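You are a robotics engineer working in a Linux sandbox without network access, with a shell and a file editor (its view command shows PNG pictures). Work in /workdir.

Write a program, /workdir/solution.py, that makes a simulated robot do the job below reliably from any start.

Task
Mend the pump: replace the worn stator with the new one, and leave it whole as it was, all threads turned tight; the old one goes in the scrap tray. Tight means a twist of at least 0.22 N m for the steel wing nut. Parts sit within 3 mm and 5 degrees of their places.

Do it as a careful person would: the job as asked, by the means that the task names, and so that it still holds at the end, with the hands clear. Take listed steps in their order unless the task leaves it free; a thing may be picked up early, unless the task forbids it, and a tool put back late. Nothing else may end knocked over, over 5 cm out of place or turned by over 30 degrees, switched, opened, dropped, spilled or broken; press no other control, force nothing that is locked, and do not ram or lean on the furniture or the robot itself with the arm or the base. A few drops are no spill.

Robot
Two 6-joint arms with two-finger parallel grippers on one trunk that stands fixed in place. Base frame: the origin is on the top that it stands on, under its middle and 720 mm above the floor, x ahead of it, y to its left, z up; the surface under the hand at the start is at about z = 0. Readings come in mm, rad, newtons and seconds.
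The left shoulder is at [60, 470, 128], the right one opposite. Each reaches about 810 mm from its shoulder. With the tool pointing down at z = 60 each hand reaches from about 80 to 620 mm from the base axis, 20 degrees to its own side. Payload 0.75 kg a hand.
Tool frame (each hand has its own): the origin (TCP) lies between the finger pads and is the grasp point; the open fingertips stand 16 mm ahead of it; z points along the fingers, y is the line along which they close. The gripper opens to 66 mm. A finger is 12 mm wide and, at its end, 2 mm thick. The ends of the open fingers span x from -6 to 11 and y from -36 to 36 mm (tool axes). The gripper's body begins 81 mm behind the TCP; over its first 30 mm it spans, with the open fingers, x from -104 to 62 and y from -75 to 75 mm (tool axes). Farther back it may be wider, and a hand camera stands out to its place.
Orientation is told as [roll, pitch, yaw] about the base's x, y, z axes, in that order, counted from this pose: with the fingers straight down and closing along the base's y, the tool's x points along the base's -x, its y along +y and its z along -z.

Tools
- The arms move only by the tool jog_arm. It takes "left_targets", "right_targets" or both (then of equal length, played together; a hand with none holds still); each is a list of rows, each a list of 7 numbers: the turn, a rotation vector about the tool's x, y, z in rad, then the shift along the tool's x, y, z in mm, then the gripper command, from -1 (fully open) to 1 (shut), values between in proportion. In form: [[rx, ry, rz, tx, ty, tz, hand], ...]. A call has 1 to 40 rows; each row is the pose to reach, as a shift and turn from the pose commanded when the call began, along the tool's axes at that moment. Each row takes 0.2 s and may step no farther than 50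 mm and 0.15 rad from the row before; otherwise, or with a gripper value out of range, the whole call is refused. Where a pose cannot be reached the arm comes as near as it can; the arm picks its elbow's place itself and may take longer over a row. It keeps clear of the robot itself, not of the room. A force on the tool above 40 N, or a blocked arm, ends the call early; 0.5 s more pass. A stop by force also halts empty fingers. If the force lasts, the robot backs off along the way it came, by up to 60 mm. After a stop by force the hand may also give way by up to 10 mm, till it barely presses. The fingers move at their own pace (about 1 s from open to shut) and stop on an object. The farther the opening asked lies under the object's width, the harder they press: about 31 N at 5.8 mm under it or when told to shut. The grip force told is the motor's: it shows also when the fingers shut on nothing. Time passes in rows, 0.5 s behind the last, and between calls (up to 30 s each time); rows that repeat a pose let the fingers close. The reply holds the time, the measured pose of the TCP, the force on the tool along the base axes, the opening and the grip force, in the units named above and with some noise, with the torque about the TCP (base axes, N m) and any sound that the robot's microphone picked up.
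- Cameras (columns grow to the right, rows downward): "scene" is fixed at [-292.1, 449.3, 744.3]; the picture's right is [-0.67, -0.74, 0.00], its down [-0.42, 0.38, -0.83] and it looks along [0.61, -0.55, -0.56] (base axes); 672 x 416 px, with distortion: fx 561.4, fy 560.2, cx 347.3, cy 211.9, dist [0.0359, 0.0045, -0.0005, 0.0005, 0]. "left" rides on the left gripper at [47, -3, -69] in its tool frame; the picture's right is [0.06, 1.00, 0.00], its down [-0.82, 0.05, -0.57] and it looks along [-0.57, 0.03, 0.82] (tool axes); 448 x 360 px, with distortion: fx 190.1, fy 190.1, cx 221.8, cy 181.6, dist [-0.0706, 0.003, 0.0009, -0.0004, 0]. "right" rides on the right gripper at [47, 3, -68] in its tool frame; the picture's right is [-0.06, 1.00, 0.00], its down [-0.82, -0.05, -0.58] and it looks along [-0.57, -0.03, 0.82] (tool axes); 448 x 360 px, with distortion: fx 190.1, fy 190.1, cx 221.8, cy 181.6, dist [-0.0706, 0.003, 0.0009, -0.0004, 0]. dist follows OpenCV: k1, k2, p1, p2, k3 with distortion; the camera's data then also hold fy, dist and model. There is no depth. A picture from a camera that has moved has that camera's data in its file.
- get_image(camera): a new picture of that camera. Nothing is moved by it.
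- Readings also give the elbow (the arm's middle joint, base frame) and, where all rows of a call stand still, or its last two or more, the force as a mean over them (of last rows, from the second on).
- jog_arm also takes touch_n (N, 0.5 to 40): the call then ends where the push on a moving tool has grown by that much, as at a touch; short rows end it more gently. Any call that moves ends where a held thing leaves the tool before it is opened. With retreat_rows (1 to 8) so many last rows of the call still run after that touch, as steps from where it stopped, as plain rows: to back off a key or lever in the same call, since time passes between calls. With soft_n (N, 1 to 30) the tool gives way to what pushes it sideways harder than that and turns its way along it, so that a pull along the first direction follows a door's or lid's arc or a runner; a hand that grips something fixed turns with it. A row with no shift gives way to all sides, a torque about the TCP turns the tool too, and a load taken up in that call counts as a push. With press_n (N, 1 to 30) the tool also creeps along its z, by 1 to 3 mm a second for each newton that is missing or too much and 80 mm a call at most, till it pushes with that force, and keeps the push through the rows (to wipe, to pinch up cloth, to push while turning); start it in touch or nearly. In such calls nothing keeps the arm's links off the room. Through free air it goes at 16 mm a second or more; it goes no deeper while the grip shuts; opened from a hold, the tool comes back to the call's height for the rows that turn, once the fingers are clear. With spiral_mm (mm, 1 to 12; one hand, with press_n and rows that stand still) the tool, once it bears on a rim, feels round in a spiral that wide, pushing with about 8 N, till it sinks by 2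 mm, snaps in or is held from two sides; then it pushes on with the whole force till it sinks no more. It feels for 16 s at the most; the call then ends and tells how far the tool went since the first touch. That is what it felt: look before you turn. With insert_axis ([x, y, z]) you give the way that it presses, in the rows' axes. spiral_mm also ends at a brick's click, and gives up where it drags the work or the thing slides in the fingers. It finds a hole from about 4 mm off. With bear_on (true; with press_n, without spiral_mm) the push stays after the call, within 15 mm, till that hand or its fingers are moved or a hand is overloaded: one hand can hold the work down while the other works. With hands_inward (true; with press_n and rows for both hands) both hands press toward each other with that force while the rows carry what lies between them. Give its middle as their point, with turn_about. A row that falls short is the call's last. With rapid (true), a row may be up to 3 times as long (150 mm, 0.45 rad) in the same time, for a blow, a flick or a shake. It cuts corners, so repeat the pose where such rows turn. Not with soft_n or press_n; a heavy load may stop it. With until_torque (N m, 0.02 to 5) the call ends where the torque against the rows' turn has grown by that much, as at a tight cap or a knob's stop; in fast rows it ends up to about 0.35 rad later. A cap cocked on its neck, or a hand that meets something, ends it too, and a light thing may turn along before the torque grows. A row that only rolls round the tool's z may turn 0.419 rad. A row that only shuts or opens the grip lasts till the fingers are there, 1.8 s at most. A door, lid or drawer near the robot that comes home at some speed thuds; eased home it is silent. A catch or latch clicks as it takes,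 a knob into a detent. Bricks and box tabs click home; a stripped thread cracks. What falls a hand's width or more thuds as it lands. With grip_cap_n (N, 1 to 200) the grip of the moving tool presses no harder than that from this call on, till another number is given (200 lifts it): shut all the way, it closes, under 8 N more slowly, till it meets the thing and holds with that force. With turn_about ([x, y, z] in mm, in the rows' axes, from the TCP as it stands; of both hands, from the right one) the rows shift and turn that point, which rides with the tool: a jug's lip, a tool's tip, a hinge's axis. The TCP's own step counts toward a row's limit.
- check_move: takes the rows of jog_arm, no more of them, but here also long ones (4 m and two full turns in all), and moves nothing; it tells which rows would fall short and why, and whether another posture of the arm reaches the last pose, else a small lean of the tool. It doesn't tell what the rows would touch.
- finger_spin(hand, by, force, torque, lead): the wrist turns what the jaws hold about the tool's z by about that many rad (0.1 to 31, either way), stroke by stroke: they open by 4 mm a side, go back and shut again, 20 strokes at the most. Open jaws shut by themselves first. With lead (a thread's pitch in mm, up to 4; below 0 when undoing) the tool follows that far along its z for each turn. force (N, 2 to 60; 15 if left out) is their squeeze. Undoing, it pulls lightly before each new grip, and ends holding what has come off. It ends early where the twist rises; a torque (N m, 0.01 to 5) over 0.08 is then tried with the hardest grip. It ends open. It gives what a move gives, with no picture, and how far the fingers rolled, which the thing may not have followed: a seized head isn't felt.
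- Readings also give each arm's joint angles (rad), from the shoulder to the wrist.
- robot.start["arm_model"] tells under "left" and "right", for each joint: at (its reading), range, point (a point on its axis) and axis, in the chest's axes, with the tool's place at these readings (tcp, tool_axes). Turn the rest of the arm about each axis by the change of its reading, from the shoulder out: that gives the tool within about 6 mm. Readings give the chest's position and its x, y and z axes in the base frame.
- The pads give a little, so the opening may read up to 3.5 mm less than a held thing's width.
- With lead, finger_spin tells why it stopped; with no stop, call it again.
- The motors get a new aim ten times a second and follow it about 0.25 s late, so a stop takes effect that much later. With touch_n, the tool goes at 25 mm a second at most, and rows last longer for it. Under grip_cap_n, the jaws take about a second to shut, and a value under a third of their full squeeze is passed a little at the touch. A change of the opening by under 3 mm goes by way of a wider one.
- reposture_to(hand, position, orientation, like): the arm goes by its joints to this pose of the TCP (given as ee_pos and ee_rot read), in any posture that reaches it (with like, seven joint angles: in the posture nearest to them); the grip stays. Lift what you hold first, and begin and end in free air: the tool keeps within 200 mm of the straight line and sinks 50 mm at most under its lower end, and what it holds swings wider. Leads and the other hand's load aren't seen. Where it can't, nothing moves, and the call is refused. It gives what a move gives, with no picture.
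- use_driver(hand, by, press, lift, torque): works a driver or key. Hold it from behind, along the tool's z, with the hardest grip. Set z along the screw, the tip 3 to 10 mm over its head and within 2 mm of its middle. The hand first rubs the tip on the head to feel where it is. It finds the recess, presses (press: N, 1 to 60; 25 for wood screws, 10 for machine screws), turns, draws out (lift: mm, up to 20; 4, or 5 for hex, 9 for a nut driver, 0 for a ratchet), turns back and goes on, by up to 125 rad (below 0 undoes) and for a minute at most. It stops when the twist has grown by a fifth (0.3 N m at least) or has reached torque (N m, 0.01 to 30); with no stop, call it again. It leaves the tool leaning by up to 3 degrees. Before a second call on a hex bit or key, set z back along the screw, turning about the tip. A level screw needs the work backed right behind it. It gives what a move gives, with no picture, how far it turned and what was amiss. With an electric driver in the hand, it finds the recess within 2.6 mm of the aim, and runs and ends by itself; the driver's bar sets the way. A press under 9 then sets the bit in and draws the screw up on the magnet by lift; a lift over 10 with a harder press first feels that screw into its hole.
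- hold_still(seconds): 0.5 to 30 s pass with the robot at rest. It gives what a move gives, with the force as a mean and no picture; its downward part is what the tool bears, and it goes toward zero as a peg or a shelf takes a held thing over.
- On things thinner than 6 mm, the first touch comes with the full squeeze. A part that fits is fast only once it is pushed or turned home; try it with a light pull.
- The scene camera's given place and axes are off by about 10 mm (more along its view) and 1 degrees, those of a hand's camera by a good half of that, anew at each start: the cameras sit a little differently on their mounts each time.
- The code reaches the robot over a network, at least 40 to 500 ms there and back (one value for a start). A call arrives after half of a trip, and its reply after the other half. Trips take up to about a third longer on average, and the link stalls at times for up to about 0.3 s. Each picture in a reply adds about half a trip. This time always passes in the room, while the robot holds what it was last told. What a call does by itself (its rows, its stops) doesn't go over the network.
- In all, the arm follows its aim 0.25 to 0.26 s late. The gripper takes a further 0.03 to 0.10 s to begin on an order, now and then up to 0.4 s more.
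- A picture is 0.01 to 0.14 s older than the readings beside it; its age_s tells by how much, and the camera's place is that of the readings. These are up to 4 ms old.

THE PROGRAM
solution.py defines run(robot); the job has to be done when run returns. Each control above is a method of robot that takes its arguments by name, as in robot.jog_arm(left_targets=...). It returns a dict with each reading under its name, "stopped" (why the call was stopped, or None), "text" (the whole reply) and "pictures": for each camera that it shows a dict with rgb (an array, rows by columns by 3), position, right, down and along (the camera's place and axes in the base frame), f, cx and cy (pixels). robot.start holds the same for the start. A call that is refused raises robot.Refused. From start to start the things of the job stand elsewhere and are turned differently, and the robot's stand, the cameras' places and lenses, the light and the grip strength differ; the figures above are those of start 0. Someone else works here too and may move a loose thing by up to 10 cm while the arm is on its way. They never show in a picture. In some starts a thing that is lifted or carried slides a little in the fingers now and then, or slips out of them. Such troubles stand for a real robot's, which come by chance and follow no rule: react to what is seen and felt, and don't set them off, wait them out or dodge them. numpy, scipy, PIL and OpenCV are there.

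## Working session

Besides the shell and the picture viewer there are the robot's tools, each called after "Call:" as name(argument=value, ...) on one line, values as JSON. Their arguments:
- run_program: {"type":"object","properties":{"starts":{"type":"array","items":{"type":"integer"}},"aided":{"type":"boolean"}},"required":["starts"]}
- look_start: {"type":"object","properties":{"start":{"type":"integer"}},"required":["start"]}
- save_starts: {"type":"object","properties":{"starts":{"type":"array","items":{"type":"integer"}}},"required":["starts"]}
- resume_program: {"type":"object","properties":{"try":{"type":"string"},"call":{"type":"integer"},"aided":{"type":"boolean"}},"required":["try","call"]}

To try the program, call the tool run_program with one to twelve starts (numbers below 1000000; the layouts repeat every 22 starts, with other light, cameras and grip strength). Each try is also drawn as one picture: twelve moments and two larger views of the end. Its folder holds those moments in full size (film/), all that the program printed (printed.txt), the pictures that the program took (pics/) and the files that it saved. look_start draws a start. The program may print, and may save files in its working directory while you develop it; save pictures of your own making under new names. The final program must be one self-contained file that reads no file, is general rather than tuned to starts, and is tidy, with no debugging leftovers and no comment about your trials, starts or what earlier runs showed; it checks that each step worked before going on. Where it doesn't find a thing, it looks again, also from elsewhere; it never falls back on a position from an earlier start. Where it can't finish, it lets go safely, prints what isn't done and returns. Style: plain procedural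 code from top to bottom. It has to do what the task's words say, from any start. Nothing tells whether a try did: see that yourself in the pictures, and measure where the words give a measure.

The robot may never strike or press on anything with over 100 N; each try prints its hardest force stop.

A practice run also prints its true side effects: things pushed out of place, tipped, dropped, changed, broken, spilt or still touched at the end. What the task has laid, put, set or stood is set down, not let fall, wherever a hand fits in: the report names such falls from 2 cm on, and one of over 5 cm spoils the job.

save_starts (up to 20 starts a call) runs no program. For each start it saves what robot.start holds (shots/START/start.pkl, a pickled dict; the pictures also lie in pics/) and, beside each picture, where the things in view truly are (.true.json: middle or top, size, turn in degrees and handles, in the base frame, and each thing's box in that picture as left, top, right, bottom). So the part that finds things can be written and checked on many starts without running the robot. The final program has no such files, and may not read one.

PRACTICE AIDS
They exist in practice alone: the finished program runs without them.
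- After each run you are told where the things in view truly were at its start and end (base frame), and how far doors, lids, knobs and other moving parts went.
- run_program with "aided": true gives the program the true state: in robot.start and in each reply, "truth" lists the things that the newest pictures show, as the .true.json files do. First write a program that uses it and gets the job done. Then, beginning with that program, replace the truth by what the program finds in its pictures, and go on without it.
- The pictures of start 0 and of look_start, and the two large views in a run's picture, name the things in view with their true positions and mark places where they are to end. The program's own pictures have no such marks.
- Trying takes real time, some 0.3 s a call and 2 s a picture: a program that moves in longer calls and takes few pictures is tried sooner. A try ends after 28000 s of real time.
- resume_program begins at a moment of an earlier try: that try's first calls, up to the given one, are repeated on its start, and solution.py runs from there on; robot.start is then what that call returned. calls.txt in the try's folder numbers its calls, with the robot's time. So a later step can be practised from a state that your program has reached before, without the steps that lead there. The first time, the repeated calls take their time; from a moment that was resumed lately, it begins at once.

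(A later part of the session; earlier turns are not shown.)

```bash
cd /workdir; cat src/f1_find.py src/f2_see.py src/g_room.py
```

```text
# ---------------------------------------------------------------- finding things in a picture

SURE = 0.6     # the share of a part's edges that must be found in a picture


def best_of(entries):
    return max(entries, key=lambda entry: entry[0])


def share(matches):
    counts, shares = np.array(matches, float).T
    return float(counts @ shares / max(counts.sum(), 1))


def viewed(picture, scene):
    """A scene of the base frame in the frame of the picture's camera."""
    return [(body, inverse(picture["camera"]) @ pose) for body, pose in scene]


def sampled(picture, image, points):
    """Which of these points of the base frame the picture shows, and the image's values there."""
    points = carry(inverse(picture["camera"]), points)
    keep = shown(picture, points)
    u, v = project(picture, points[keep]).round().astype(int).T
    return keep, image[v, u]


def tints(picture):
    """How much more green than red, and green than blue, each pixel is than the bench."""
    if "tints" not in picture:
        levels = np.log(cv2.GaussianBlur(picture["rgb"], (0, 0), 0.7) + 12.0)
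        ratios = levels[:, :, 1:2] - levels[:, :, ::2]
        bench = sampled(picture, ratios, grid(np.arange(0, 500, 12), np.arange(-450, 450, 12), [0]))[1]
        picture["tints"] = ratios - np.median(bench if len(bench) > 50 else ratios.reshape(-1, 2), axis=0)
    return picture["tints"]


def coloured(picture, colour):
    over_red, over_blue = tints(picture).transpose(2, 0, 1)
    if colour == "green":
        return (over_red > 0.25) & (over_blue > -0.27)
    if colour == "blue":
        return (over_red > 0.25) & (over_blue < -0.45)
    if colour == "yellow":
        return (over_red > -0.22) & (over_blue > 0.35)
    return (over_red < -0.35) & (over_blue < 0.1)


def bare(picture):
    """The pixels that show plain bench."""
    edgy = cv2.dilate(np.linalg.norm(grain(picture, 1.0), axis=2), np.ones((5, 5)))
    return (np.abs(tints(picture)).max(axis=2) < 0.14) & (edgy < 0.4)


def patches(picture, colour, height, least):
    """Where patches of a colour, of at least so many square mm, meet that height; largest first."""
    mask = cv2.morphologyEx(coloured(picture, colour).astype(np.uint8), cv2.MORPH_CLOSE, np.ones((3, 3)))
    count, labels = cv2.connectedComponents(mask)
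    found = []
    for label in np.flatnonzero(np.bincount(labels.ravel())[1:] > 15) + 1:
        pixels = np.argwhere(labels == label)[:, ::-1]
        points = on_plane(picture, picture["camera"], pixels, height)[:, :2]
        middle, size, _ = cv2.minAreaRect(points.astype(np.float32))
        if size[0] * size[1] > least and 0 < middle[0] < 560 and abs(middle[1]) < 560:
            found.append((size[0] * size[1], np.array(middle)))
    return [middle for _, middle in sorted(found, key=lambda entry: -entry[0])]


def likely_poses(picture, scene, period, around, radius, count=3, blur=1.0):
    """The poses, shifted along the bench and turned about the upright, at which a group of shapes
    matches best. period is the turn after which it looks the same, or 0 if it is round."""
    to_camera = inverse(picture["camera"])
    size = max(np.abs(carry(pose, body["edges"][:, :3])[:, :2]).max() for body, pose in scene)
    tiles = int(np.ceil(radius / 45))
    half, found = radius / tiles, []
    for x, y in grid(*[np.arange(1 - tiles, tiles, 2) * half] * 2):
        tile = shift(x, y) @ around
        step = 1.5 * blur * length((to_camera @ tile)[:3, 3]) / picture["f"]
        steps = np.linspace(-half, half, 2 * int(half / step) + 3)
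        offsets = twists(grid([0], [0], [0], steps, steps, [0]))
        yaws = np.linspace(0, period, int(period * size / step / 2) + 1, endpoint=False)
        for yaw in yaws - period * (yaws > period / 2):
            pose = tile @ spin(yaw)
            seen = facing([(body, to_camera @ pose @ place) for body, place in scene])
            edges = np.vstack([placed(e, place) for e, (_, place) in zip(seen, scene)])
            scores = edge_scores(picture, edges[::len(edges) // 70 + 1], to_camera @ offsets @ pose, blur)
            found.append((scores.max(), offsets[scores.argmax()] @ pose))
    return [pose for _, pose in sorted(found, key=lambda entry: -entry[0])[:count]]


def find_pump(picture, scene):
    """The camera's pose in the pump's frame, from a picture whose camera is roughly known, or None."""
    best = (0.62, None)
    for spot in patches(picture, "green", 35.0, 200.0)[:6]:
        for pose in likely_poses(picture, scene[:1], np.pi, shift(*spot), 70.0, blur=1.6):
            start = inverse(picture["camera"]) @ shift(*pose[:3, 3]) @ spin(wrap(yaw_of(pose), np.pi))
            q, matches = fit([picture], lambda q: [[(body, start @ twist(q) @ place) for body, place in scene]],
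                             [0.06] * 3 + [15.0] * 3, reaches=(5, 5, 4, 4, 3, 2, 1.5, 1, 1))
            if matches[0][0] > 80 and share(matches) > best[0]:
                best = (share(matches), inverse(start @ twist(q)))
        if best[1] is not None:
            break
    return best[1]


def match_part(picture, part, pose, screens):
    """Fits a part that lies near this pose. Returns how well it matched, and its pose."""
    kind, to_camera = part["kind"], inverse(picture["camera"])
    body, pivot = SHAPES[kind], level(pose)
    spread = (0.2, 0.04, 0.1, 4.0, 4.0, 1.5) if fallen(pose) else (0.01, 0.01, 0.1, 4.0, 4.0, 0.7)

    def moved(q):
        return pivot @ twist(q) @ inverse(pivot) @ pose

    q, [(count, match), *_] = fit([picture], lambda q: [[(body, to_camera @ moved(q))] + screens], spread)
    if count < min(0.45 * len(facing([(body, to_camera @ pose)])[0]), 50):
        return 0.0, pose
    if part["colour"]:
        inside = 0.92 * carry(moved(q), body["edges"][:, :3]) + 0.08 * middle_of(kind, moved(q))
        near = cv2.dilate(coloured(picture, part["colour"]).astype(np.uint8), np.ones((5, 5)))
        if sampled(picture, near, inside)[1].sum() < 0.2 * count:
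            return 0.0, pose
    return match, moved(q)
# ---------------------------------------------------------------- seeing with the hands' cameras

def photograph(job, camera):
    picture = dict(job["robot"].get_image(camera=camera)["pictures"][camera])
    picture["camera"] = told_camera(picture)
    return picture


def hand_picture(arm):
    picture = photograph(arm["job"], arm["name"])
    picture["blind"] = finger_mask(picture, arm["mount"], opening_of(arm))
    picture["camera"] = tool_pose(arm) @ arm["mount"]
    return picture


def calibrate_mount(arm):
    """The hand camera's true place on the gripper, from the outline of the fingers, and its match."""
    pictures, fingers = [], []
    for opening in (40.0, 66.0):
        set_jaws(arm, opening, rows=4)
        pictures.append(photograph(arm["job"], arm["name"]))
        fingers.append(finger_shape(opening_of(arm)))
    told = inverse(pictures[-1]["camera"]) @ read_pose(arm)
    offsets = grid([0], [0], [0], np.arange(-16, 17, 1.5), np.arange(-16, 17, 1.5), np.arange(-26, 27, 2.0))
    scores = sum(edge_scores(p, f["edges"][::3], twists(offsets) @ told) for p, f in zip(pictures, fingers))
    found = []
    for k in np.argsort(-scores)[:3]:
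        q, matches = fit(pictures, lambda q: [[(f, twist(q) @ told)] for f in fingers],
                         [0.01] * 3 + [10.0] * 3, start=offsets[k])
        found.append((matches[0][1], inverse(twist(q) @ told)))
    return best_of(found)


def lying(job, *places):
    return [part for part in job["parts"].values() if part["where"] in places]


def seat_of(job, part):
    return job["pump"] @ shift(0, part["rod"], SEAT[part["kind"]])


def pump_scene(job):
    """The pump and the parts on it, with their poses in the base frame."""
    return [(SHAPES["pump"], job["pump"])] + [(SHAPES[p["kind"]], p["pose"]) for p in lying(job, "pump")]


def screens(arm, picture, things):
    """These things and the held part as shapes that only hide, in the camera's frame."""
    hiding = viewed(picture, things)
    if arm["held"]:
        hiding.append((SHAPES[arm["held"]["kind"]], inverse(arm["mount"]) @ arm["hold"]))
    return [(shape(solids=body["solids"]), pose) for body, pose in hiding]


def sight_pump(arm, picture, wide):
    """How well the pump's edges match in a picture, and the camera's pose that follows from them."""
    scene, guess = pump_scene(arm["job"]), picture["camera"]
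    hiding = screens(arm, picture, [(SHAPES[p["kind"]], p["pose"]) for p in lying(arm["job"], "bench")])
    seen = in_sight(picture, viewed(picture, scene) + hiding)
    edges = np.vstack([placed(e, pose) for e, (_, pose) in zip(seen, scene)])
    if len(seen[0]) < 70 or len(edges) < 130:
        return None
    starts = [(0.0, inverse(guess))]
    if wide:
        pans = np.arange(-0.16, 0.161, 0.009)
        turns = twists(grid(pans, pans, [-0.07, 0, 0.07], [0], [0], [0]))
        for offset in np.vstack([np.zeros(3), 14 * np.eye(3), -14 * np.eye(3)]):
            poses = turns @ shift(*offset) @ inverse(guess)
            scores = edge_scores(picture, edges[::4], poses)
            starts.append((scores.max(), poses[scores.argmax()]))
    pivot = shift(*carry(inverse(guess) @ arm["job"]["pump"], [0, 0, 90]))
    found = []
    for _, start in sorted(starts, key=lambda entry: -entry[0]):
        def view(q):
            return pivot @ twist(q) @ inverse(pivot) @ start
        q, matches = fit([picture], lambda q: [[(body, view(q) @ pose) for body, pose in scene] + hiding],
                         [0.05] * 3 + [10.0] * 3 if wide else [0.01] * 3 + [2.0] * 3,
                         reaches=(5, 4, 3, 2, 1.5, 1, 1) if wide else (3, 2, 1.5, 1, 1))
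        found.append((share(matches), inverse(view(q))))
        if share(matches) > 0.7:
            break
    return best_of(found)


def look(arm):
    """Takes a picture and, if it shows the pump, learns from it where the hand truly is."""
    picture = hand_picture(arm)
    practised = len(arm["fixes"]) >= 5
    for wide in (False, True) if len(arm["fixes"]) >= 2 else (True,):
        found = sight_pump(arm, picture, wide)
        if found is None:
            trace('    look', arm['name'], 'too little of the pump')  #dev
            break
        match, camera = found
        surprise = gap(picture["camera"], camera)
        trace('    look', arm['name'], wide, match, np.degrees(surprise[:3]), surprise[3:])  #dev
        odd = practised and (length(surprise[:3]) > 0.03 or length(surprise[3:]) > 7)
        if match > (0.75 if odd else 0.62):
            learn(arm, camera @ inverse(arm["mount"]))
            picture["camera"] = camera
            break
    keep_picture(arm, picture)  #dev
    return picture


def others(job, part):
    """All that stands on the bench but this part, with the poses in the base frame."""
    return [(SHAPES["pump"], job["pump"])] + [
        (SHAPES[p["kind"]], p["pose"]) for p in lying(job, "pump", "bench") if p is not part]


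def recognise(arm, picture, part, poses):
    """Takes the best of these poses for the part's, if the picture bears it out."""
    hiding = screens(arm, picture, others(arm["job"], part))
    match, pose = best_of([(0.0, None)] + [match_part(picture, part, pose, hiding) for pose in poses])
    trace('    recognise', part['name'], len(poses), match, pose is not None and pose[:3, 3], pose is not None and np.degrees([yaw_of(level(pose)), np.arccos(pose[2, 2])]))  #dev
    if match > SURE:
        part["pose"] = pose if fallen(pose) else level(pose)
    return match > SURE


def in_place(arm, picture, part):
    """Whether the picture shows the part at or close to its last place, which is then updated."""
    kind, pose = part["kind"], part["pose"]
    period, radius = 0.0 if fallen(pose) else PERIOD[kind], 1.0 if part["where"] == "pump" else 12.0
    return recognise(arm, picture, part, [pose]) or recognise(
        arm, picture, part, likely_poses(picture, [(SHAPES[kind], np.eye(4))], period, pose, radius))


def on_pump(arm, picture, part):
    """Whether the picture shows the part in its seat or, if it is a nut, anywhere on its rod."""
    kind, seat = part["kind"], seat_of(arm["job"], part)
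    scene = [(SHAPES[kind], np.eye(4))]
    poses = [likely_poses(picture, scene, PERIOD[kind], shift(z=z) @ seat, 1.0)[0]
             for z in (np.arange(0, 11, 1.5) if kind == "nut" else [0.0])]
    if recognise(arm, picture, part, poses):
        part["where"] = "pump"
    return part["where"] == "pump"


def plausible(job, picture, part, pose):
    """Whether a part could lie there, is near enough to be told, and was not missed there before."""
    points = part_points(part["kind"])
    return (room([pose], points, blocks(job, part))[0] > -5
            and length((pose - picture["camera"])[:3, 3]) < 9 * np.ptp(points, axis=0).max()
            and all(length((pose - old)[:2, 3]) > 12 or fallen(pose) != fallen(old) for old in part["not_at"]))


def anywhere(arm, picture, part, around):
    """Searches a picture for a part on the bench, standing or fallen: by its colour, or else round this pose."""
    job, kind = arm["job"], part["kind"]
    if kind in SEAT and part["pose"] is not None:
        if length((part["pose"] - seat_of(job, part))[:2, 3]) < 20 and on_pump(arm, picture, part):
            return True
    if part["colour"]:
        areas = [(spot, 40.0, 4) for spot in patches(picture, part["colour"], HEIGHT[kind] / 2, 500.0)[:4]]
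    else:
        areas = [(around[:2, 3], 135.0, 10)]
    rests = [(np.eye(4), PERIOD[kind])] + [
        (resting(kind, turn([0, tilt, 0]) @ spin(yaw)), 2 * np.pi) for tilt, yaw in ON_SIDE.get(kind, [])]
    blur = 2.0 if kind in ("flange", "tray") else 1.0
    poses = [pose @ rest for spot, radius, count in areas for rest, period in rests
             for pose in likely_poses(picture, [(SHAPES[kind], rest)], period, shift(*spot), radius, count, blur)]
    if recognise(arm, picture, part, [pose for pose in poses if plausible(job, picture, part, pose)]):
        part["where"] = "bench"
        return True
    return False


def sight_held(arm, picture):
    """Measures how the held part lies in the hand; tells whether the picture shows it there."""
    body, before = SHAPES[arm["held"]["kind"]], inverse(arm["mount"]) @ arm["hold"]
    starts = [before]
    for wide in (False, True):
        if wide:
            slides = grid([0], np.arange(-0.56, 0.57, 0.08), [0], np.arange(-12, 13), [0], np.arange(-8, 25))
            slips = inverse(arm["mount"]) @ twists(slides)
            starts = []
            for yaw in np.arange(-0.6, 0.61, 0.15) if PERIOD[arm["held"]["kind"]] else [0.0]:
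                poses = slips @ arm["hold"] @ spin(yaw)
                scores = edge_scores(picture, in_sight(picture, [(body, before @ spin(yaw))])[0][::2], poses)
                starts += [(scores[k], poses[k]) for k in np.argsort(-scores)[:12:3]]
            starts = [pose for _, pose in sorted(starts, key=lambda entry: -entry[0])[:5]]
        found = []
        for start in starts:
            q, matches = fit([picture], lambda q: [[(body, start @ twist(q))]], (0.03, 0.03, 0.3, 3.0, 3.0, 3.0))
            found.append((matches[0][1], arm["mount"] @ start @ twist(q)))
        match, hold = best_of(found)
        trace('    held', arm['held']['name'], wide, match, hold[:3, 3], np.degrees(untwist(inverse(arm['hold']) @ hold)[:3]), 'at', (tool_pose(arm) @ hold)[:3, 3])  #dev
        if match > SURE:
            if arm["held"]["kind"] == "nut" and hold[2, 2] < -0.99:
                hold = frame(DOWN @ spin(yaw_of(frame(DOWN) @ hold))[:3, :3], hold[:3, 3])
            arm["hold"] = hold
            return True
    return False
# ---------------------------------------------------------------- room to move

SAG = 10.0          # how far below its goal a travelling hand may hang
DROOP = {"stator": 16.0, "flange": 10.0, "ring": 2.0, "nut": 0.0}    # what a load adds at full reach


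def blocks(job, without=None):
    """The rounded blocks that stand on the bench, apart from those of one part."""
    trunk = shift(*np.mean([arm["errors"][6:8] for arm in job["arms"]], axis=0))
    things = [("trunk", trunk), ("pump", job["pump"])] + [
        (p["kind"], p["pose"]) for p in lying(job, "pump", "bench") if p is not without and not fallen(p["pose"])]
    return [(inverse(pose @ shift(x, y)), *sizes) for kind, pose in things for x, y, *sizes in BULK[kind]]


def room(poses, points, obstacles, sag=0.0):
    """For each pose, the least distance between the points that ride on it and the obstacles."""
    poses = np.array(poses, np.float32)
    least = np.full(len(poses), np.inf)
    for back, half_x, half_y, rounding, top in obstacles:
        local = back.astype(np.float32) @ poses
        x, y, z = (local[:, :3, :3] @ points.T.astype(np.float32) + local[:, :3, 3:]).transpose(1, 0, 2)
        beside = np.hypot(np.maximum(np.abs(x) - half_x, 0), np.maximum(np.abs(y) - half_y, 0)) - rounding
        above = z - top - sag
        apart = np.hypot(np.maximum(beside, 0), np.maximum(above, 0)) + np.minimum(np.maximum(beside, above), 0)
        least = np.minimum(least, apart.min(axis=1))
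    return least


def droop(arm, pose):
    """How much lower the hand hangs at this pose for what it holds."""
    reach = length(pose[:2, 3] - shoulder(arm)[:2]) / 600
    return DROOP[arm["held"]["kind"]] * reach ** 2 if arm["held"] else 0.0


def halfway(arm, start, end, t):
    """The pose at the share t of the way, with the wrist kept within its range."""
    sweep = (wrap(bearing(arm, end[:3, 3]) - bearing(arm, start[:3, 3]))
             - wrist_for(arm, end)[1] + wrist_for(arm, start)[1])
    swing = untwist(inverse(spin(sweep) @ start) @ end)[:3]
    return frame((spin(sweep * t) @ start @ turn(swing * t))[:3, :3], start[:3, 3] + t * (end[:3, 3] - start[:3, 3]))


def raised(arm, pose, height):
    """The pose lifted to that height, or as near to it as the arm reaches."""
    joint = carry(pose, [0, 0, -HAND_LENGTH]) - shoulder(arm)
    headroom = np.sqrt(max(STRETCH ** 2 - length(joint[:2]) ** 2, 0)) - joint[2] - droop(arm, pose)
    return shift(z=max(min(height - pose[2, 3], headroom), 0)) @ pose


def spans_of(stops):
    return [length(b[:3, 3] - a[:3, 3]) + 60 * length(gap(a, b)[:3]) for a, b in zip(stops, stops[1:])]


def route_cost(arm, stops, points, obstacles):
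    """The length of a route, each bit counting the more the tighter, lower or farther out it is."""
    poses, spans = [], []
    for start, end, span in zip(stops, stops[1:], spans_of(stops)):
        count = int(span / 18) + 1
        poses += [halfway(arm, start, end, (k + 0.5) / count) for k in range(count)]
        spans += [span / count] * count
    tight = np.maximum(28 - room(poses, points, obstacles, SAG), 0)
    low = np.maximum(95 - np.array([carry(pose, points)[:, 2].min() for pose in poses]), 0)
    far = np.maximum([-slack(arm, shift(z=droop(arm, pose)) @ pose) for pose in poses], 0)
    return float(spans @ (1 + (tight / 8) ** 3 + low / 8 + far ** 2))


def best_route(arm, goal):
    """The stops of a way to the goal that keeps the hand, with what it holds, clear of things."""
    job, start = arm["job"], tool_pose(arm)
    points, obstacles = hand_points(opening_of(arm)), blocks(job)
    if arm["held"]:
        points = np.vstack([points, carry(arm["hold"], part_points(arm["held"]["kind"]))])
    routes = [[start, goal]]
    for height in range(120, 301, 35):
        first, last = raised(arm, start, height), raised(arm, goal, height)
        routes.append([start, first, last, goal])
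        for place in carry(job["pump"], grid([-125, 125], [-110, 0, 110], [0])):
            middle = frame(halfway(arm, first, last, 0.5)[:3, :3], place)
            routes.append([start, first, raised(arm, middle, height), last, goal])
    best = (np.inf, None)
    for stops in routes:
        if sum(spans_of(stops)) < best[0]:
            best = min(best, (route_cost(arm, stops, points, obstacles), stops), key=lambda entry: entry[0])
    trace('    travel', arm['name'], *[s[:3, 3] for s in best[1]], 'head', np.degrees(heading_of(goal)), 'room', min(room([halfway(arm, a, b, t) for a, b in zip(best[1], best[1][1:]) for t in np.linspace(0, 1, 20)], points, obstacles)), 'slack', slack(arm, goal))  #dev
    return best[1]


def steer(arm, goal):
    for _ in range(3):
        stops = best_route(arm, goal)
        stopped = move(arm, *[shift(z=5 + droop(arm, b)) @ b for a, b in zip(stops, stops[1:])
                              if length(gap(a, b)) > 0.01])
        trace('      arrived', stopped, gap(goal, tool_pose(arm))[3:], 'aim-read', gap(read_pose(arm), arm['aim'])[3:], 'droop', droop(arm, goal))  #dev
        check_hold(arm)
        if not stopped:
            return
        rise(arm, 25)
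    raise Unfinished(f"the {arm['name']} arm's way is blocked")


def resting_pose(arm):
    return pointing(arm["points"][1] + [170, -170 * arm["side"], 170], -1.2 * arm["side"])


def travel(arm, goal):
    """Steers a hand to the goal, after the other has made way."""
    other, arm["job"]["working"] = arm["job"]["working"], arm
    if other is not None and other is not arm:
        steer(other, resting_pose(other))
    steer(arm, goal)


def ease(arm, poses, opening, lift, without=None):
    """How well these tool poses suit: room round the hand, reach to spare when raised by lift, a
    wrist near its middle and, for a leaning hand, no unknown thing under it."""
    job, points = arm["job"], hand_points(opening)
    bends, rolls = np.abs([wrist_for(arm, pose) for pose in poses]).T
    spare = np.array([slack(arm, shift(z=lift) @ pose) for pose in poses])
    free = room(poses, points, blocks(job, without))
    unknown = [length(pose[:2, 2]) * np.mean(job["clutter"].query(carry(pose, points[::9])[:, :2])[0] < 12)
               for pose in poses]
    return (np.minimum(free, 22) + 3 * np.minimum(free - 6, 0) + 3 * np.minimum(spare, 0) + 0.2 * np.minimum(spare, 25)
            - 1.5 * rolls - 100 * ((rolls > 2.6) | (bends < 0.45) | (bends > 2.0)) - 80 * np.array(unknown))
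```

```bash
cd /workdir; cat src/h_handle.py
```

```text
# ---------------------------------------------------------------- picking and placing

# A grip: its height on the part's axis, how far the fingertips pass that point, and its width.
# Side grips take a fallen part; that of a nut is by the tips of its wings.
TOP_GRIP = {"nut": (3.5, 0.0, 14.3), "ring": (5.5, 0.0, 50.8), "stator": (49.0, 0.0, 51.0), "flange": (24.0, 0.0, 31.2)}
SIDE_GRIP = {"nut": (17.0, 7.0, 38.0), "stator": (36.0, 14.0, 51.0), "flange": (38.0, 10.0, 31.2)}
STEEPEST = 0.65     # how far the hand can lean without its body meeting the bench
RIGHTING = {"nut": 0.42, "ring": 0.8, "stator": 0.42, "flange": 0.8}    # the tilt that a part settles back from
HOVER = 28.0        # how far above the rotor or the rods a part arrives


class Unfinished(Exception):
    """The job cannot go on."""


class Lost(Exception):
    """A part has left the hand, or its place in it."""


def holds(arm, width):
    return abs(opening_of(arm) - width) < 3.5


def check_hold(arm):
    if arm["held"] and not holds(arm, arm["width"]):
        raise Lost()


def clear_of(width):
    """The opening at which the fingers pass a part of that width."""
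    return min(width + 18.0, 66.0)


def slant_of(hold):
    """The angle between the fingers and the axis of the part that they hold."""
    return float(np.arccos(np.clip(-hold[2, 2], -1, 1)))


def hold_at(part, pose):
    """How a part lies in a hand that grips it at this pose. Either end of a stator may be its top."""
    hold = inverse(pose) @ part["pose"]
    if part["kind"] == "stator" and hold[2, 2] > 0:
        return hold @ shift(z=HEIGHT["stator"]) @ turn([np.pi, 0, 0])
    return hold


def take(arm, part):
    """Notes that the hand has a part, which the fingers have centred between them."""
    arm["held"], arm["hold"], arm["width"] = part, hold_at(part, tool_pose(arm)), opening_of(arm)
    arm["hold"][1, 3] = 0.0
    part.update(where="hand", missed=False, not_at=[], barred=[])


def let_go(arm, where):
    part, arm["held"], pose = arm["held"], None, tool_pose(arm) @ arm["hold"]
    part["pose"], part["where"] = pose if fallen(pose) else level(pose), where
    set_jaws(arm, clear_of(arm["width"]), rows=1)


def grip_of(part, heading):
    by_tips = part["kind"] == "nut" and abs(np.cos(heading)) > 0.7
    return (SIDE_GRIP if by_tips or fallen(part["pose"]) else TOP_GRIP)[part["kind"]]


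def grasp_pose(part, heading, lean=0.0):
    """The tool's pose for a grip with this lean and this heading, counted from the part's own."""
    height, depth, width = grip_of(part, heading)
    ahead = 0.6 if width == TOP_GRIP["nut"][2] else FINGERTIP[0]
    hand = pointing(carry(part["pose"], [0, 0, height]), yaw_of(level(part["pose"])) + heading, lean)
    return hand @ shift(-ahead, 0, depth - FINGERTIP[2])


def clear_by(part, pose):
    """How far the hand must rise from this pose until the fingertips are well above the part."""
    top = carry(part["pose"], part_points(part["kind"]))[:, 2].max()
    return max(top, ROD_TOP if part["where"] == "pump" else 0.0) + 22 - carry(pose, FINGERTIP)[2]


def back_off(arm, part):
    rise(arm, clear_by(part, tool_pose(arm)))


def lean_for(arm, part):
    """How far the hand must lean to reach over a part and, if it is a stator, to hold it over the rotor."""
    places = [] if part["kind"] == "nut" else [part["pose"][:3, 3] + 30 * UP]
    if part["kind"] == "stator":
        places.append(carry(arm["job"]["pump"], [0, 0, ROTOR_TOP + HOVER + DROOP["stator"]]))
    for lean in (0.0, 0.1, 0.16, 0.22, 0.28):
        grasps = [grasp_pose(dict(part, pose=shift(*place)), bearing(arm, place) + 0.3, lean) for place in places]
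        if all(slack(arm, grasp) > 0 for grasp in grasps):
            break
    return lean


def grasp_choices(arm, part):
    """The ways to take a part, as (drawback, heading, lean). A nut is best taken along its wings and
    the flange across its length, from straight above; a fallen part with the hand leaning over its top."""
    kind, loose = part["kind"], part["where"] != "pump"
    if fallen(part["pose"]):
        ways = grid([0, np.pi], [-STEEPEST, -0.45, -0.25, 0, 0.25])
        slants = np.array([slant_of(hold_at(part, grasp_pose(part, *way))) for way in ways])
        drawbacks = (12 + 5 * np.abs(ways[:, 1])) * (slants > STEEPEST + RIGHTING[kind])
        return np.c_[drawbacks + 100 * (kind == "flange") * (slants > 1.75), ways]
    headings = [(12 * abs(np.sin(h)) * (kind == "flange"), h) for h in np.arange(24) * np.pi / 12]
    if kind == "nut":
        headings = [(12 * abs(off), h + off) for h in (-np.pi / 2, np.pi / 2) for off in (0.0, -0.3, 0.3)
                    if loose or not off] + [(10.0, 0.0), (10.0, np.pi)] * loose
    lean = lean_for(arm, part)
    leans = [(0.0, lean)] + [(8 + 10 * abs(more), lean + more) for more in (-0.5, -0.34, -0.17, 0.17, 0.34, 0.5)
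                             if loose and lean + more < STEEPEST]
    return [(first + second, heading, lean) for first, heading in headings for second, lean in leans]


def plan_grasp(arm, part):
    """The heading and the lean that suit best to take a part by."""
    found = []
    for drawback, heading, lean in grasp_choices(arm, part):
        pose = grasp_pose(part, heading, lean)
        barred = any(abs(wrap(heading - old)) < 0.5 for old in part["barred"])
        score = ease(arm, [pose], clear_of(grip_of(part, heading)[2]), clear_by(part, pose), part)[0]
        found.append((score - drawback - 15 * barred, heading, lean))
    return best_of(found)[1:]


def view_pose(arm, place, aside=0.0, height=250.0):
    """A pose from which the hand's camera sees this place of the bench, ahead of the fingers."""
    obstacles = blocks(arm["job"])
    for heading, back in grid(bearing(arm, place) + aside * np.array([1, 0.5, 0]), np.arange(20, 300, 10)):
        pose = shift(*place[:2], height) @ spin(heading) @ pointing([-back, 0, 0], 0.0)
        if slack(arm, pose) > 5 and room([pose], hand_points(66.0), obstacles)[0] > 30:
            return pose
    return resting_pose(arm)


def nearest_arm(job, pose):
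    return min(job["arms"], key=lambda arm: length(shoulder(arm)[:2] - pose[:2, 3]))


def hunt(job, part):
    """Looks for a part round its last place, from ever other sides, and then all over the bench."""
    last = job["pump"] if part["pose"] is None else part["pose"]
    places = [job["pump"] @ shift(x, y) for x, y in grid([-120, 0, 120], np.arange(-300, 301, 120))]
    views = [(place, 0.0) for place in sorted(places, key=lambda place: length((place - last)[:2, 3]))]
    if part["pose"] is not None:
        views = [(last, aside) for aside in (0.0, 1.2, -1.2)] + views
    for place, aside in views:
        arm = nearest_arm(job, place)
        travel(arm, view_pose(arm, place[:3, 3], aside, 200.0 if part["kind"] == "nut" else 250.0))
        if not arm["held"]:
            set_jaws(arm, 66.0, rows=1)
        if anywhere(arm, look(arm), part, place):
            return
    raise Unfinished(f"the {part['name']} is not to be found")


def find_again(arm, picture, part):
    """Searches for a part that the picture does not show in its place."""
    part["not_at"] = part["not_at"][-2:] + [part["pose"]] if part["missed"] else []
    part["missed"] = True
    if not anywhere(arm, picture, part, part["pose"]):
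        hunt(arm["job"], part)


def come_over(arm, part, heading, lean):
    """Brings the open hand over a part and looks at it twice; tells whether the grip is still good."""
    opening, expected = clear_of(grip_of(part, heading)[2]), part["pose"][:3, 3]

    def space():
        return room([grasp_pose(part, heading, lean)], hand_points(opening), blocks(arm["job"], part))[0]

    needed = min(space() - 4, 8)
    trace('    grasp', part['name'], arm['name'], np.degrees([heading, lean]), 'room', space(), 'wrist', wrist_for(arm, grasp_pose(part, heading, lean)))  #dev
    set_jaws(arm, opening, rows=1)
    for approach, higher in ((travel, 6), (lower, -14)):
        grasp = grasp_pose(part, heading, lean)
        approach(arm, shift(z=clear_by(part, grasp) + higher) @ grasp)
        picture = look(arm)
        if not in_place(arm, picture, part) and part["where"] != "pump":
            find_again(arm, picture, part)
            return False
        if length(part["pose"][:3, 3] - expected) > 25 or space() < needed:
            return False
    return True


def reach_for(arm, part):
    """Brings the open fingers round a part and shuts them; tells whether they hold it."""
    heading, lean = plan_grasp(arm, part)
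    if not come_over(arm, part, heading, lean):
        return False
    goal, width = grasp_pose(part, heading, lean), grip_of(part, heading)[2]
    for allowance in np.array([1.0, 1.0, 1.3, 1.6]) * (1.5 if part["kind"] == "nut" else 2.5):
        lower(arm, goal)
        ahead, aside, above = gap(goal, tool_pose(arm))[3:] @ spin(heading_of(goal))[:3, :3]
        trace('    at grip', ahead, aside, above, truth_of(arm, part))  #dev
        if above > 10:
            part["barred"].append(heading)
            break
        if abs(ahead) < allowance and abs(aside) < 3.0 and abs(above) < 2.8:
            set_jaws(arm, 0, rows=1)
            trace('    shut', opening_of(arm), width, truth_of(arm, part))  #dev
            if holds(arm, width):
                return True
            set_jaws(arm, clear_of(width), rows=1)
            break
        rise(arm, 14)
    back_off(arm, part)
    if part["where"] != "pump":
        anywhere(arm, look(arm), part, part["pose"])
    return False


def check_grip(arm):
    """Takes new bearings and measures the hold again, as a part may slide in the fingers.
    Tells whether the part was seen there."""
    check_hold(arm)
    return sight_held(arm, look(arm))


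def lift_to(arm, height):
    """Raises the held part until its underside is at that height."""
    points = carry(tool_pose(arm) @ arm["hold"], part_points(arm["held"]["kind"]))
    rise(arm, height - points[:, 2].min())
    check_grip(arm)


def pick(arm, part):
    """Takes up a part. One that has fallen over, is out of this hand's reach or can only be taken
    awkwardly is first stood in a better place."""
    kind = part["kind"]
    for _ in range(12):
        helper, loose = nearest_arm(arm["job"], part["pose"]), part["where"] != "pump"
        if helper is not arm and loose and slack(arm, shift(z=40) @ grasp_pose(part, 0.0)) < 0:
            pick(helper, part)
            park(helper, arm)
        elif reach_for(arm, part):
            take(arm, part)
            handy = slant_of(arm["hold"]) < lean_for(arm, part) + 0.12 and holds(arm, TOP_GRIP[kind][2])
            lift_to(arm, 30.0 if loose else ENTRY[kind] + 16)
            if handy or not loose:
                return
            park(arm)
    raise Unfinished(f"the {part['name']} could not be gripped")


def carrying(arm, place):
    """The tool's pose with the held part at this place."""
    return place @ inverse(arm["hold"])


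def best_turn(arm, place, lift):
    """The place, turned as suits the hand best as far as the held part's shape allows."""
    kind = arm["held"]["kind"]
    turns = np.arange(0, 2 * np.pi - 0.01, PERIOD[kind] or np.pi / 12)
    scores = ease(arm, [carrying(arm, place @ spin(t)) for t in turns], clear_of(arm["width"]), lift)
    scores[0] += 10 if PERIOD[kind] else 0
    return place @ spin(turns[scores.argmax()])


def stance(arm):
    """How the held part is to be set down, seen from its spot: upright, or so little tilted that it
    settles by itself, or else on its side to be taken anew."""
    kind, tilt = arm["held"]["kind"], slant_of(arm["hold"]) - STEEPEST
    if tilt <= 0:
        return np.eye(4)
    if tilt > RIGHTING[kind] and kind in ON_SIDE:
        tilt = ON_SIDE[kind][0][0]
    hinge = np.cross(UP, arm["hold"][2, :3])
    return resting(kind, turn(tilt * hinge / length(hinge)))


def parking_place(arm, taker):
    """A bare spot near the pump where the held part can be set down for the taker to pick up."""
    job, part, rest = arm["job"], arm["held"], stance(arm)
    heading = heading_of(carrying(arm, rest))
    if fallen(rest):
        again = grasp_pose(dict(part, pose=rest), 0.0, -STEEPEST)
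    else:
        again = grasp_pose(dict(part, pose=np.eye(4)), np.copysign(np.pi / 2, heading) if part["kind"] == "nut" else heading)
    spots = twists(grid([0], [0], [0], np.arange(-180, 181, 12), np.arange(-240, 241, 12), [0]))
    obstacles, found = blocks(job), []
    for yaw in np.arange(12) * np.pi / 6:
        places = job["pump"] @ spots @ spin(yaw)
        hands = carrying(arm, shift(z=70) @ places @ rest)
        reach = np.array([[slack(arm, hand), slack(taker, hand)] for hand in hands])
        within = np.all((reach > 0) & (reach < 280), axis=1)
        places, spare = places[within], np.minimum(reach[within, 1], 90)
        free = room(places @ rest, part_points(part["kind"])[::3], obstacles)
        apart = np.minimum(job["clutter"].query(places[:, :2, 3])[0], 130)
        scores = (np.minimum(free, 45) + 0.5 * apart + 0.15 * spare - 100 * (free < 12)
                  - 0.12 * np.linalg.norm(places[:, :2, 3] - job["pump"][:2, 3], axis=1))
        chosen = np.argsort(-scores)[:120]
        eases = [ease(arm, places[chosen] @ grasp, clear_of(arm["width"]), 70) for grasp in (carrying(arm, rest), again)]
        found += zip(scores[chosen] + np.minimum(*eases), places[chosen])
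    score, place = best_of(found + [(0.0, None)])
    if place is None:
        raise Unfinished(f"there is no room to set the {part['name']} down")
    trace('    parking', score, place[:3, 3], np.degrees([yaw_of(place), np.arccos(rest[2, 2])]), 'wrist', wrist_for(arm, carrying(arm, place @ rest)))  #dev
    return place


def set_down(arm, place):
    """Sets the held part down at this place, which it is above, unless something is in the way."""
    part, allowance = arm["held"], 7.0 if check_grip(arm) else 20.0
    left = lower(arm, carrying(arm, place @ stance(arm)), beyond=allowance + 5)
    check_hold(arm)
    trace('    set down', left, truth_of(arm, part))  #dev
    if abs(left) > allowance:
        rise(arm, 30)
        return False
    let_go(arm, "bench")
    if not fallen(part["pose"]):
        part["pose"][2, 3] = place[2, 3]
    back_off(arm, part)
    picture = look(arm)
    if not in_place(arm, picture, part):
        find_again(arm, picture, part)
    return True


def park(arm, taker=None):
    """Sets the held part down on a free spot of the bench."""
    job = arm["job"]
    for _ in range(4):
        place = parking_place(arm, taker or arm)
        travel(arm, shift(z=40) @ carrying(arm, place @ stance(arm)))
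        if set_down(arm, place):
            return True
        job["clutter"] = KDTree(np.vstack([job["clutter"].data, place[:2, 3]]))
    raise Unfinished(f"the {arm['held']['name']} could not be set down")


def in_tray(job, part):
    middle = carry(inverse(job["parts"]["tray"]["pose"]), middle_of(part["kind"], part["pose"]))
    return part["where"] == "bench" and bool(np.all(np.abs(middle) < [56, 42, 48]))


def scrap(arm):
    """Stands the held stator in the middle of the tray; tells whether it is seen there."""
    job, part = arm["job"], arm["held"]
    tray = job["parts"]["tray"]
    for _ in range(4):
        hunt(job, tray)
        place = best_turn(arm, tray["pose"] @ shift(z=4), 80)
        travel(arm, shift(z=80) @ carrying(arm, place))
        picture = look(arm)
        if not in_place(arm, picture, tray):
            anywhere(arm, picture, tray, place)
        if length(tray["pose"][:2, 3] - place[:2, 3]) < 15 and set_down(arm, place):
            hunt(job, tray)
            return in_tray(job, part)
    return False


# Where to try next, from the aim, when a part has come down on the rim of the rotor or a rod.
FEELING = [(0, 0), (0, 0), (1.5, 0), (-1.5, 0), (0, 1.5), (0, -1.5), (2, 2), (-2, -2), (2, -2), (-2, 2)]


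def enter(arm, place, depth):
    """Feeds the held part onto the rotor or the rods above the place, down to the height depth.
    Tells whether it got more than 2 mm past their ends."""
    entry = ENTRY[arm["held"]["kind"]]

    def at(height, aside=(0, 0)):
        return carrying(arm, shift(*aside, height - place[2, 3]) @ place)

    travel(arm, at(entry + HOVER))
    for aside in FEELING:
        if miss_of(arm, at(entry + 20))[1] < 0:
            rise(arm, -miss_of(arm, at(entry + HOVER))[1])
        check_grip(arm)
        lower(arm, at(entry + 12, aside))
        if not check_grip(arm):
            break
        left = lower(arm, at(depth, aside), 7.0, beyond=4.0)
        check_hold(arm)
        trace('    enter', aside, depth + left, miss_of(arm, at(depth)), truth_of(arm, arm['held']))  #dev
        if depth + left < entry - 2:
            return True
    lift_to(arm, entry + HOVER)
    return False


def seated(arm, picture, part):
    """Whether the picture shows the part in its place on the pump."""
    seen = recognise(arm, picture, part, [part["pose"]])
    trace('    seated', (inverse(seat_of(arm["job"], part)) @ part["pose"])[:3, 3], truth_of(arm, part))  #dev
    return seen and length(part["pose"][:3, 3] - seat_of(arm["job"], part)[:3, 3]) < 2.5


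def fit_on(arm):
    """Puts the held part in its place on the pump; tells whether it sits there."""
    part = arm["held"]
    seat = seat_of(arm["job"], part)
    place = best_turn(arm, seat, ENTRY[part["kind"]] + HOVER - seat[2, 3])
    if not enter(arm, place, seat[2, 3]):
        return False
    for limit in (7.0, 12.0, 18.0):
        if miss_of(arm, carrying(arm, place))[1] > 2.0:
            lower(arm, carrying(arm, place), limit, beyond=3.0)
    check_hold(arm)
    let_go(arm, "pump")
    part["pose"] = place
    back_off(arm, part)
    if seated(arm, look(arm), part):
        return True
    travel(arm, view_pose(arm, seat[:3, 3], 0.5))
    return seated(arm, look(arm), part)


def recover(arm):
    """Sets down the part that the hand still has, or finds the one that has slipped out of it."""
    part, arm["width"] = arm["held"], set_jaws(arm, 0, rows=3)
    if arm["width"] > 1.3:
        park(arm)
        return
    print(f"The {part['name']} has slipped from the fingers.")
    arm["held"], part["where"], part["pose"] = None, None, shift(*(tool_pose(arm) @ arm["hold"])[:2, 3])
    rise(arm, 40)
    hunt(arm["job"], part)
```

```bash
cd /workdir; cat src/i_nuts.py src/j_job.py
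```

```text
# ---------------------------------------------------------------- the wing nuts
# The fingers hold a nut by its hub, with the wings between them, and turn it by half turns.

HUB_HEIGHT, _, HUB_WIDTH = TOP_GRIP["nut"]
LEAD = 1.25 / (2 * np.pi)   # how far a nut travels for each radian
THREAD_END = 147.5          # the height of a nut's underside where it leaves the thread
STROKE_OPENING = 46.0       # wide enough to pass the wings, narrow enough to pass the spigot
STROKE_END = 2.7
LAG = 0.42                  # how far a nut turns in the fingers until its wings bear on them
TIGHT = 0.45                # the twist to be read: the 0.22 N m asked, the wrist's friction and a margin


def fingertip_height(arm):
    return tool_pose(arm)[2, 3] - FINGERTIP[2]


def twist_of(arm):
    return float(reading(arm, "wrist_torque")[2])


def regrip(arm, start, height):
    """The marks that open, roll back to start and shut on the hub of a nut at that height."""
    sink = 0.6 * np.clip(fingertip_height(arm) - HUB_HEIGHT - max(height, SEAT["nut"]), -3, 3)
    return [(wrist(arm), 0, STROKE_OPENING)] + [(start, sink, STROKE_OPENING)] * 3 + [(start, sink, 0)], sink


def on_rod(arm, nut, height, lag):
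    """The pose of a nut at that height on its rod, with its wings between the fingers."""
    return shift(*seat_of(arm["job"], nut)[:2, 3], height) @ spin(heading_of(tool_pose(arm)) + np.pi / 2 + lag)


def held_fast(arm):
    """Pulls lightly at the gripped nut; tells whether the thread holds it."""
    start, aim = fingertip_height(arm), arm["aim"]
    for pull in range(4, 41, 3):
        play(arm, [shift(z=pull) @ aim] * 2)
        trace('      tug', pull, fingertip_height(arm) - start, push(arm), opening_of(arm))  #dev
        if push(arm) < -8:
            play(arm, [shift(z=pull - 8) @ aim] * 2)
            return True
        if fingertip_height(arm) > start + 4.5:
            break
    return False


def centre_on_rod(arm, nut):
    """Aims the hand straight down the nut's rod, so that it does not spring aside when it opens."""
    pose = tool_pose(arm)
    move(arm, pointing([*seat_of(arm["job"], nut)[:2, 3], pose[2, 3] + 3], heading_of(pose)))


def grip_nut(arm, nut):
    if not any(reach_for(arm, nut) for _ in range(4)):
        raise Unfinished(f"the {nut['name']} could not be gripped")
    centre_on_rod(arm, nut)


def leave_nut(arm, nut):
    """Takes the hand off a nut on its rod; tells whether it is seen down on the flange."""
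    set_jaws(arm, min(clear_of(opening_of(arm)), STROKE_OPENING), rows=1)
    back_off(arm, nut)
    picture = look(arm)
    seen = in_place(arm, picture, nut) or on_pump(arm, picture, nut)
    trace('    left', nut['pose'][:3, 3], np.degrees(yaw_of(nut['pose'])), gap(read_pose(arm), arm['aim']) * [57, 57, 57, 1, 1, 1], truth_of(arm, nut))  #dev
    return seen and abs(nut["pose"][2, 3] - SEAT["nut"]) < 2.0


def unscrew(arm, nut):
    """Undoes a nut and lifts it off its rod."""
    for _ in range(3):
        grip_nut(arm, nut)
        height, end = nut["pose"][2, 3], max(wrist(arm) - 2.0, -2.9)
        roll(arm, [(end, 0, 0)])
        while holds(arm, HUB_WIDTH) and height < THREAD_END + 3.5:
            trace('    stroke', height, fingertip_height(arm), opening_of(arm), reading(arm, 'contact_force'), twist_of(arm), truth_of(arm, nut))  #dev
            if height > THREAD_END - 1.5 and not held_fast(arm):
                nut["pose"] = on_rod(arm, nut, THREAD_END, -LAG)
                take(arm, nut)
                arm["hold"][:3, 3] = [0, 0, FINGERTIP[2] + HUB_HEIGHT]
                return lift_to(arm, ROD_TOP + 20)
            marks, sink = regrip(arm, end + np.pi, min(height, THREAD_END))
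            roll(arm, marks + [(end, sink - np.pi * LEAD, 0)])
            height += np.pi * LEAD
        nut["pose"] = on_rod(arm, nut, min(height, THREAD_END), -LAG)
        leave_nut(arm, nut)
    raise Unfinished(f"the {nut['name']} could not be undone")


def screw_down(arm, nut, height, pace):
    """Turns the gripped nut down to that height; tells whether the twist rose on the way."""
    for _ in range(25):
        if nut["pose"][2, 3] < height + 0.02:
            break
        if wrist(arm) > STROKE_END - 0.3:
            roll(arm, regrip(arm, wrist(arm) - np.pi, nut["pose"][2, 3])[0])
        if not holds(arm, HUB_WIDTH):
            leave_nut(arm, nut)
            grip_nut(arm, nut)
            continue
        start = wrist(arm)
        angle = min(STROKE_END - start, (nut["pose"][2, 3] - height) / LEAD, 39 * pace)
        stopped = roll(arm, [(start + angle, angle * LEAD, 0)], pace, until_torque=0.22)
        nut["pose"] = on_rod(arm, nut, nut["pose"][2, 3] - (wrist(arm) - start) * LEAD, LAG)
        trace('    tstroke', nut['pose'][2, 3], wrist(arm), fingertip_height(arm), opening_of(arm), reading(arm, 'contact_force'), twist_of(arm), stopped, gap(read_pose(arm), arm['aim']) * [57, 57, 57, 1, 1, 1], truth_of(arm, nut))  #dev
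        if stopped:
            return True
    return False


def screw_on(arm):
    """Sets the held nut on its rod and runs it down to the flange; tells whether it got there."""
    nut = arm["held"]
    rod = seat_of(arm["job"], nut)[:3, 3]
    for _ in range(3):
        place = shift(*rod) @ spin(yaw_of(pointing(rod, bearing(arm, rod) + 0.9) @ arm["hold"]))
        if abs(arm["hold"][0, 3] - 0.8) > 3.2 or not enter(arm, place, THREAD_END):
            return False
        travelled = (STROKE_END - wrist(arm)) * LEAD
        roll(arm, [(STROKE_END, travelled, 0)], pace=0.3)
        if held_fast(arm):
            nut["pose"] = on_rod(arm, nut, THREAD_END - travelled, 0.0)
            nut["where"], arm["held"] = "pump", None
            centre_on_rod(arm, nut)
            screw_down(arm, nut, SEAT["nut"] + 0.4, 0.41)
            return leave_nut(arm, nut)
        lift_to(arm, ROD_TOP + HOVER)
    return False


def tighten(arm, nut):
    """Turns a nut until it is tight. Returns by how many radians the hand had to turn."""
    grip_nut(arm, nut)
    start = nut["pose"][2, 3]
    for _ in range(8):
        if not screw_down(arm, nut, SEAT["nut"] - 5.0, 0.08):
            break
        for _ in range(6):
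            trace('    tight', wrist(arm), twist_of(arm), opening_of(arm), reading(arm, 'contact_force'), gap(read_pose(arm), arm['aim']) * [57, 57, 57, 1, 1, 1], truth_of(arm, nut))  #dev
            if twist_of(arm) > TIGHT:
                turned = (start - nut["pose"][2, 3]) / LEAD
                trace('    turned', turned)  #dev
                leave_nut(arm, nut)
                return turned
            roll(arm, [(wrist(arm) + 0.035, 0, 0)])
    raise Unfinished(f"the {nut['name']} does not get tight")
# ---------------------------------------------------------------- the job

def new_part(name, kind, colour=None, where=None, rod=0.0):
    return {"name": name, "kind": kind, "colour": colour, "where": where, "rod": rod,
            "pose": None, "missed": False, "not_at": [], "barred": []}


def locate_pump(job):
    """Finds the pump with all cameras, moving the hands to other views if none shows it."""
    scene = [(SHAPES["pump"], np.eye(4))] + [
        (SHAPES[p["kind"]], shift(0, p["rod"], SEAT[p["kind"]])) for p in lying(job, "pump")]
    for offset in ([0, 0], [-60, -90], [80, -90], [0, 120]):
        for arm in job["arms"]:
            move(arm, shift(offset[0], offset[1] * arm["side"], 20) @ resting_pose(arm))
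        pictures = [hand_picture(arm) for arm in job["arms"]] + [photograph(job, "scene")]
        cameras = [find_pump(picture, scene) for picture in pictures]
        found = [k for k, camera in enumerate(cameras) if camera is not None]
        if found:
            break
    else:
        raise Unfinished("the pump is not to be found")
    yaws = [yaw_of(pictures[k]["camera"] @ inverse(cameras[k])) for k in found]
    yaw = np.average(yaws, weights=np.array([1, 1, 20])[found])
    places = [pictures[k]["camera"][:3, 3] - carry(spin(yaw), cameras[k][:3, 3]) for k in found]
    job["pump"] = shift(*np.average(places, axis=0, weights=np.array([3, 3, 1])[found])[:2]) @ spin(yaw)
    trace('pump', found, job['pump'][:3, 3], np.degrees(yaw))  #dev
    for part in lying(job, "pump"):
        part["pose"] = seat_of(job, part)
    for arm, camera in zip(job["arms"], cameras):
        if camera is not None:
            learn(arm, job["pump"] @ camera @ inverse(arm["mount"]))
        move(arm, resting_pose(arm))


def calibrate(arm):
    """Finds the hand camera's true place, against another background if the first is poor."""
    found = [calibrate_mount(arm)]
    if found[0][0] < 0.8:
        move(arm, shift(z=20) @ resting_pose(arm) @ spin(-0.7 * arm["side"]))
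        found.append(calibrate_mount(arm))
    match, arm["mount"] = best_of(found)
    trace('mount', arm['name'], *[m for m, _ in found], arm['mount'][:3, 3])  #dev
    if match < 0.6:
        raise Unfinished(f"the {arm['name']} camera does not see its fingers")


def survey(job):
    """Views the pump from all sides, to learn the arms' errors, the loose things and the free bench."""
    loose = [job["parts"]["new"], job["parts"]["tray"]]
    spots = carry(job["pump"], grid(np.arange(-240, 301, 12), np.arange(-360, 361, 12), [0]))
    free = np.zeros(len(spots), bool)
    pump = job["pump"][:3, 3]
    for arm in job["arms"][::-1]:
        for aside, back in ((0.0, 190), (0.9, 150), (-0.9, 150), (0.0, 110)):
            heading = bearing(arm, pump) + aside
            place = pump - back * np.array([np.cos(heading), np.sin(heading), 0])
            travel(arm, raised(arm, pointing(place + [0, 0, 150], heading), 265))
            picture = look(arm)
            in_view, plain = sampled(picture, bare(picture), spots)
            free[in_view] |= plain
            for part in loose:
                if part["pose"] is None:
                    anywhere(arm, picture, part, job["pump"])
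        if len(arm["fixes"]) < 3:
            raise Unfinished(f"the {arm['name']} hand does not see the pump")
    for part in loose:
        if part["pose"] is None:
            hunt(job, part)
    unknown = room([shift(*spot) for spot in spots], np.zeros((1, 3)), blocks(job)) > 35
    job["clutter"] = KDTree(spots[unknown & ~free, :2])


def transfer(arm, part, put):
    """Takes up a part and puts it somewhere; it is gripped anew, or found again, until that works."""
    job = arm["job"]
    for _ in range(7):
        try:
            for hand in job["arms"]:
                if hand["held"]:
                    recover(hand)
            if put is scrap and in_tray(job, part):
                return
            if part["kind"] == "nut" and part["where"] == "pump":
                unscrew(arm, part)
            else:
                pick(arm, part)
            if put(arm):
                return
        except Lost:
            continue
    raise Unfinished(f"the {part['name']} could not be put in its place")


def nut_arm(job, nut):
    return nearest_arm(job, seat_of(job, nut))


def tighten_in_turn(job, nuts):
    """Tightens the nuts by turns, until one is found to have stayed tight."""
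    for count, nut in enumerate(nuts * 4):
        if tighten(nut_arm(job, nut), nut) < LAG + 0.35 and count > 1:
            return
    raise Unfinished("the wing nuts do not stay tight")


def mend(job):
    parts, to_do = job["parts"], job["to_do"]
    nuts = [parts["left nut"], parts["right nut"]]
    for arm in job["arms"]:
        calibrate(arm)
    locate_pump(job)
    survey(job)
    tray_arm = nearest_arm(job, parts["tray"]["pose"])

    for nut in nuts:
        transfer(nut_arm(job, nut), nut, park)
    transfer(tray_arm, parts["flange"], park)
    transfer(tray_arm, parts["ring"], park)
    to_do.pop(0)
    transfer(tray_arm, parts["worn"], scrap)
    to_do.pop(0)
    transfer(nearest_arm(job, parts["new"]["pose"]), parts["new"], fit_on)
    to_do.pop(0)
    transfer(tray_arm, parts["ring"], fit_on)
    transfer(tray_arm, parts["flange"], fit_on)
    to_do.pop(0)
    for nut in nuts[::-1]:
        transfer(nut_arm(job, nut), nut, screw_on)
    tighten_in_turn(job, nuts)
    to_do.pop(0)


def withdraw(job):
    """Sets down what a hand still holds and takes the hands away from the work."""
    arm = job["working"]
    if arm is None:
        return
    try:
        if arm["held"]:
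            park(arm)
    except (Unfinished, Lost):
        if arm["held"] and opening_of(arm) > 1.3:
            lower(arm, shift(z=-(tool_pose(arm) @ arm["hold"])[2, 3]) @ tool_pose(arm), beyond=12.0)
    arm["held"] = None
    set_jaws(arm, clear_of(opening_of(arm)), rows=1)
    rise(arm, 40)
    steer(arm, resting_pose(arm))


def new_job(robot):
    job = {"robot": robot, "reply": robot.start, "working": None, "clutter": KDTree(np.zeros((0, 2)))}
    job["arms"] = [new_arm(job, "left"), new_arm(job, "right")]
    job["parts"] = {"worn": new_part("worn stator", "stator", None, "pump"),
                    "ring": new_part("seal ring", "ring", "red", "pump"),
                    "flange": new_part("outlet flange", "flange", None, "pump"),
                    "left nut": new_part("left wing nut", "nut", None, "pump", ROD_Y),
                    "right nut": new_part("right wing nut", "nut", None, "pump", -ROD_Y),
                    "new": new_part("new stator", "stator", "yellow"),
                    "tray": new_part("scrap tray", "tray", "blue")}
    job["to_do"] = ["taking the pump apart", "putting the worn stator in the tray", "fitting the new stator",
                    "putting back the ring and the flange", "tightening the wing nuts"]
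    return job


def run(robot):
    job = new_job(robot)
    for step in (mend, withdraw):
        try:
            step(job)
        except (Unfinished, robot.Refused) as trouble:
            print(f"Stopped: {trouble}.")
            import traceback; traceback.print_exc(file=sys.stdout)  #dev
    print("Not done: " + "; ".join(job["to_do"]) + "." if job["to_do"] else "The pump is mended.")
```

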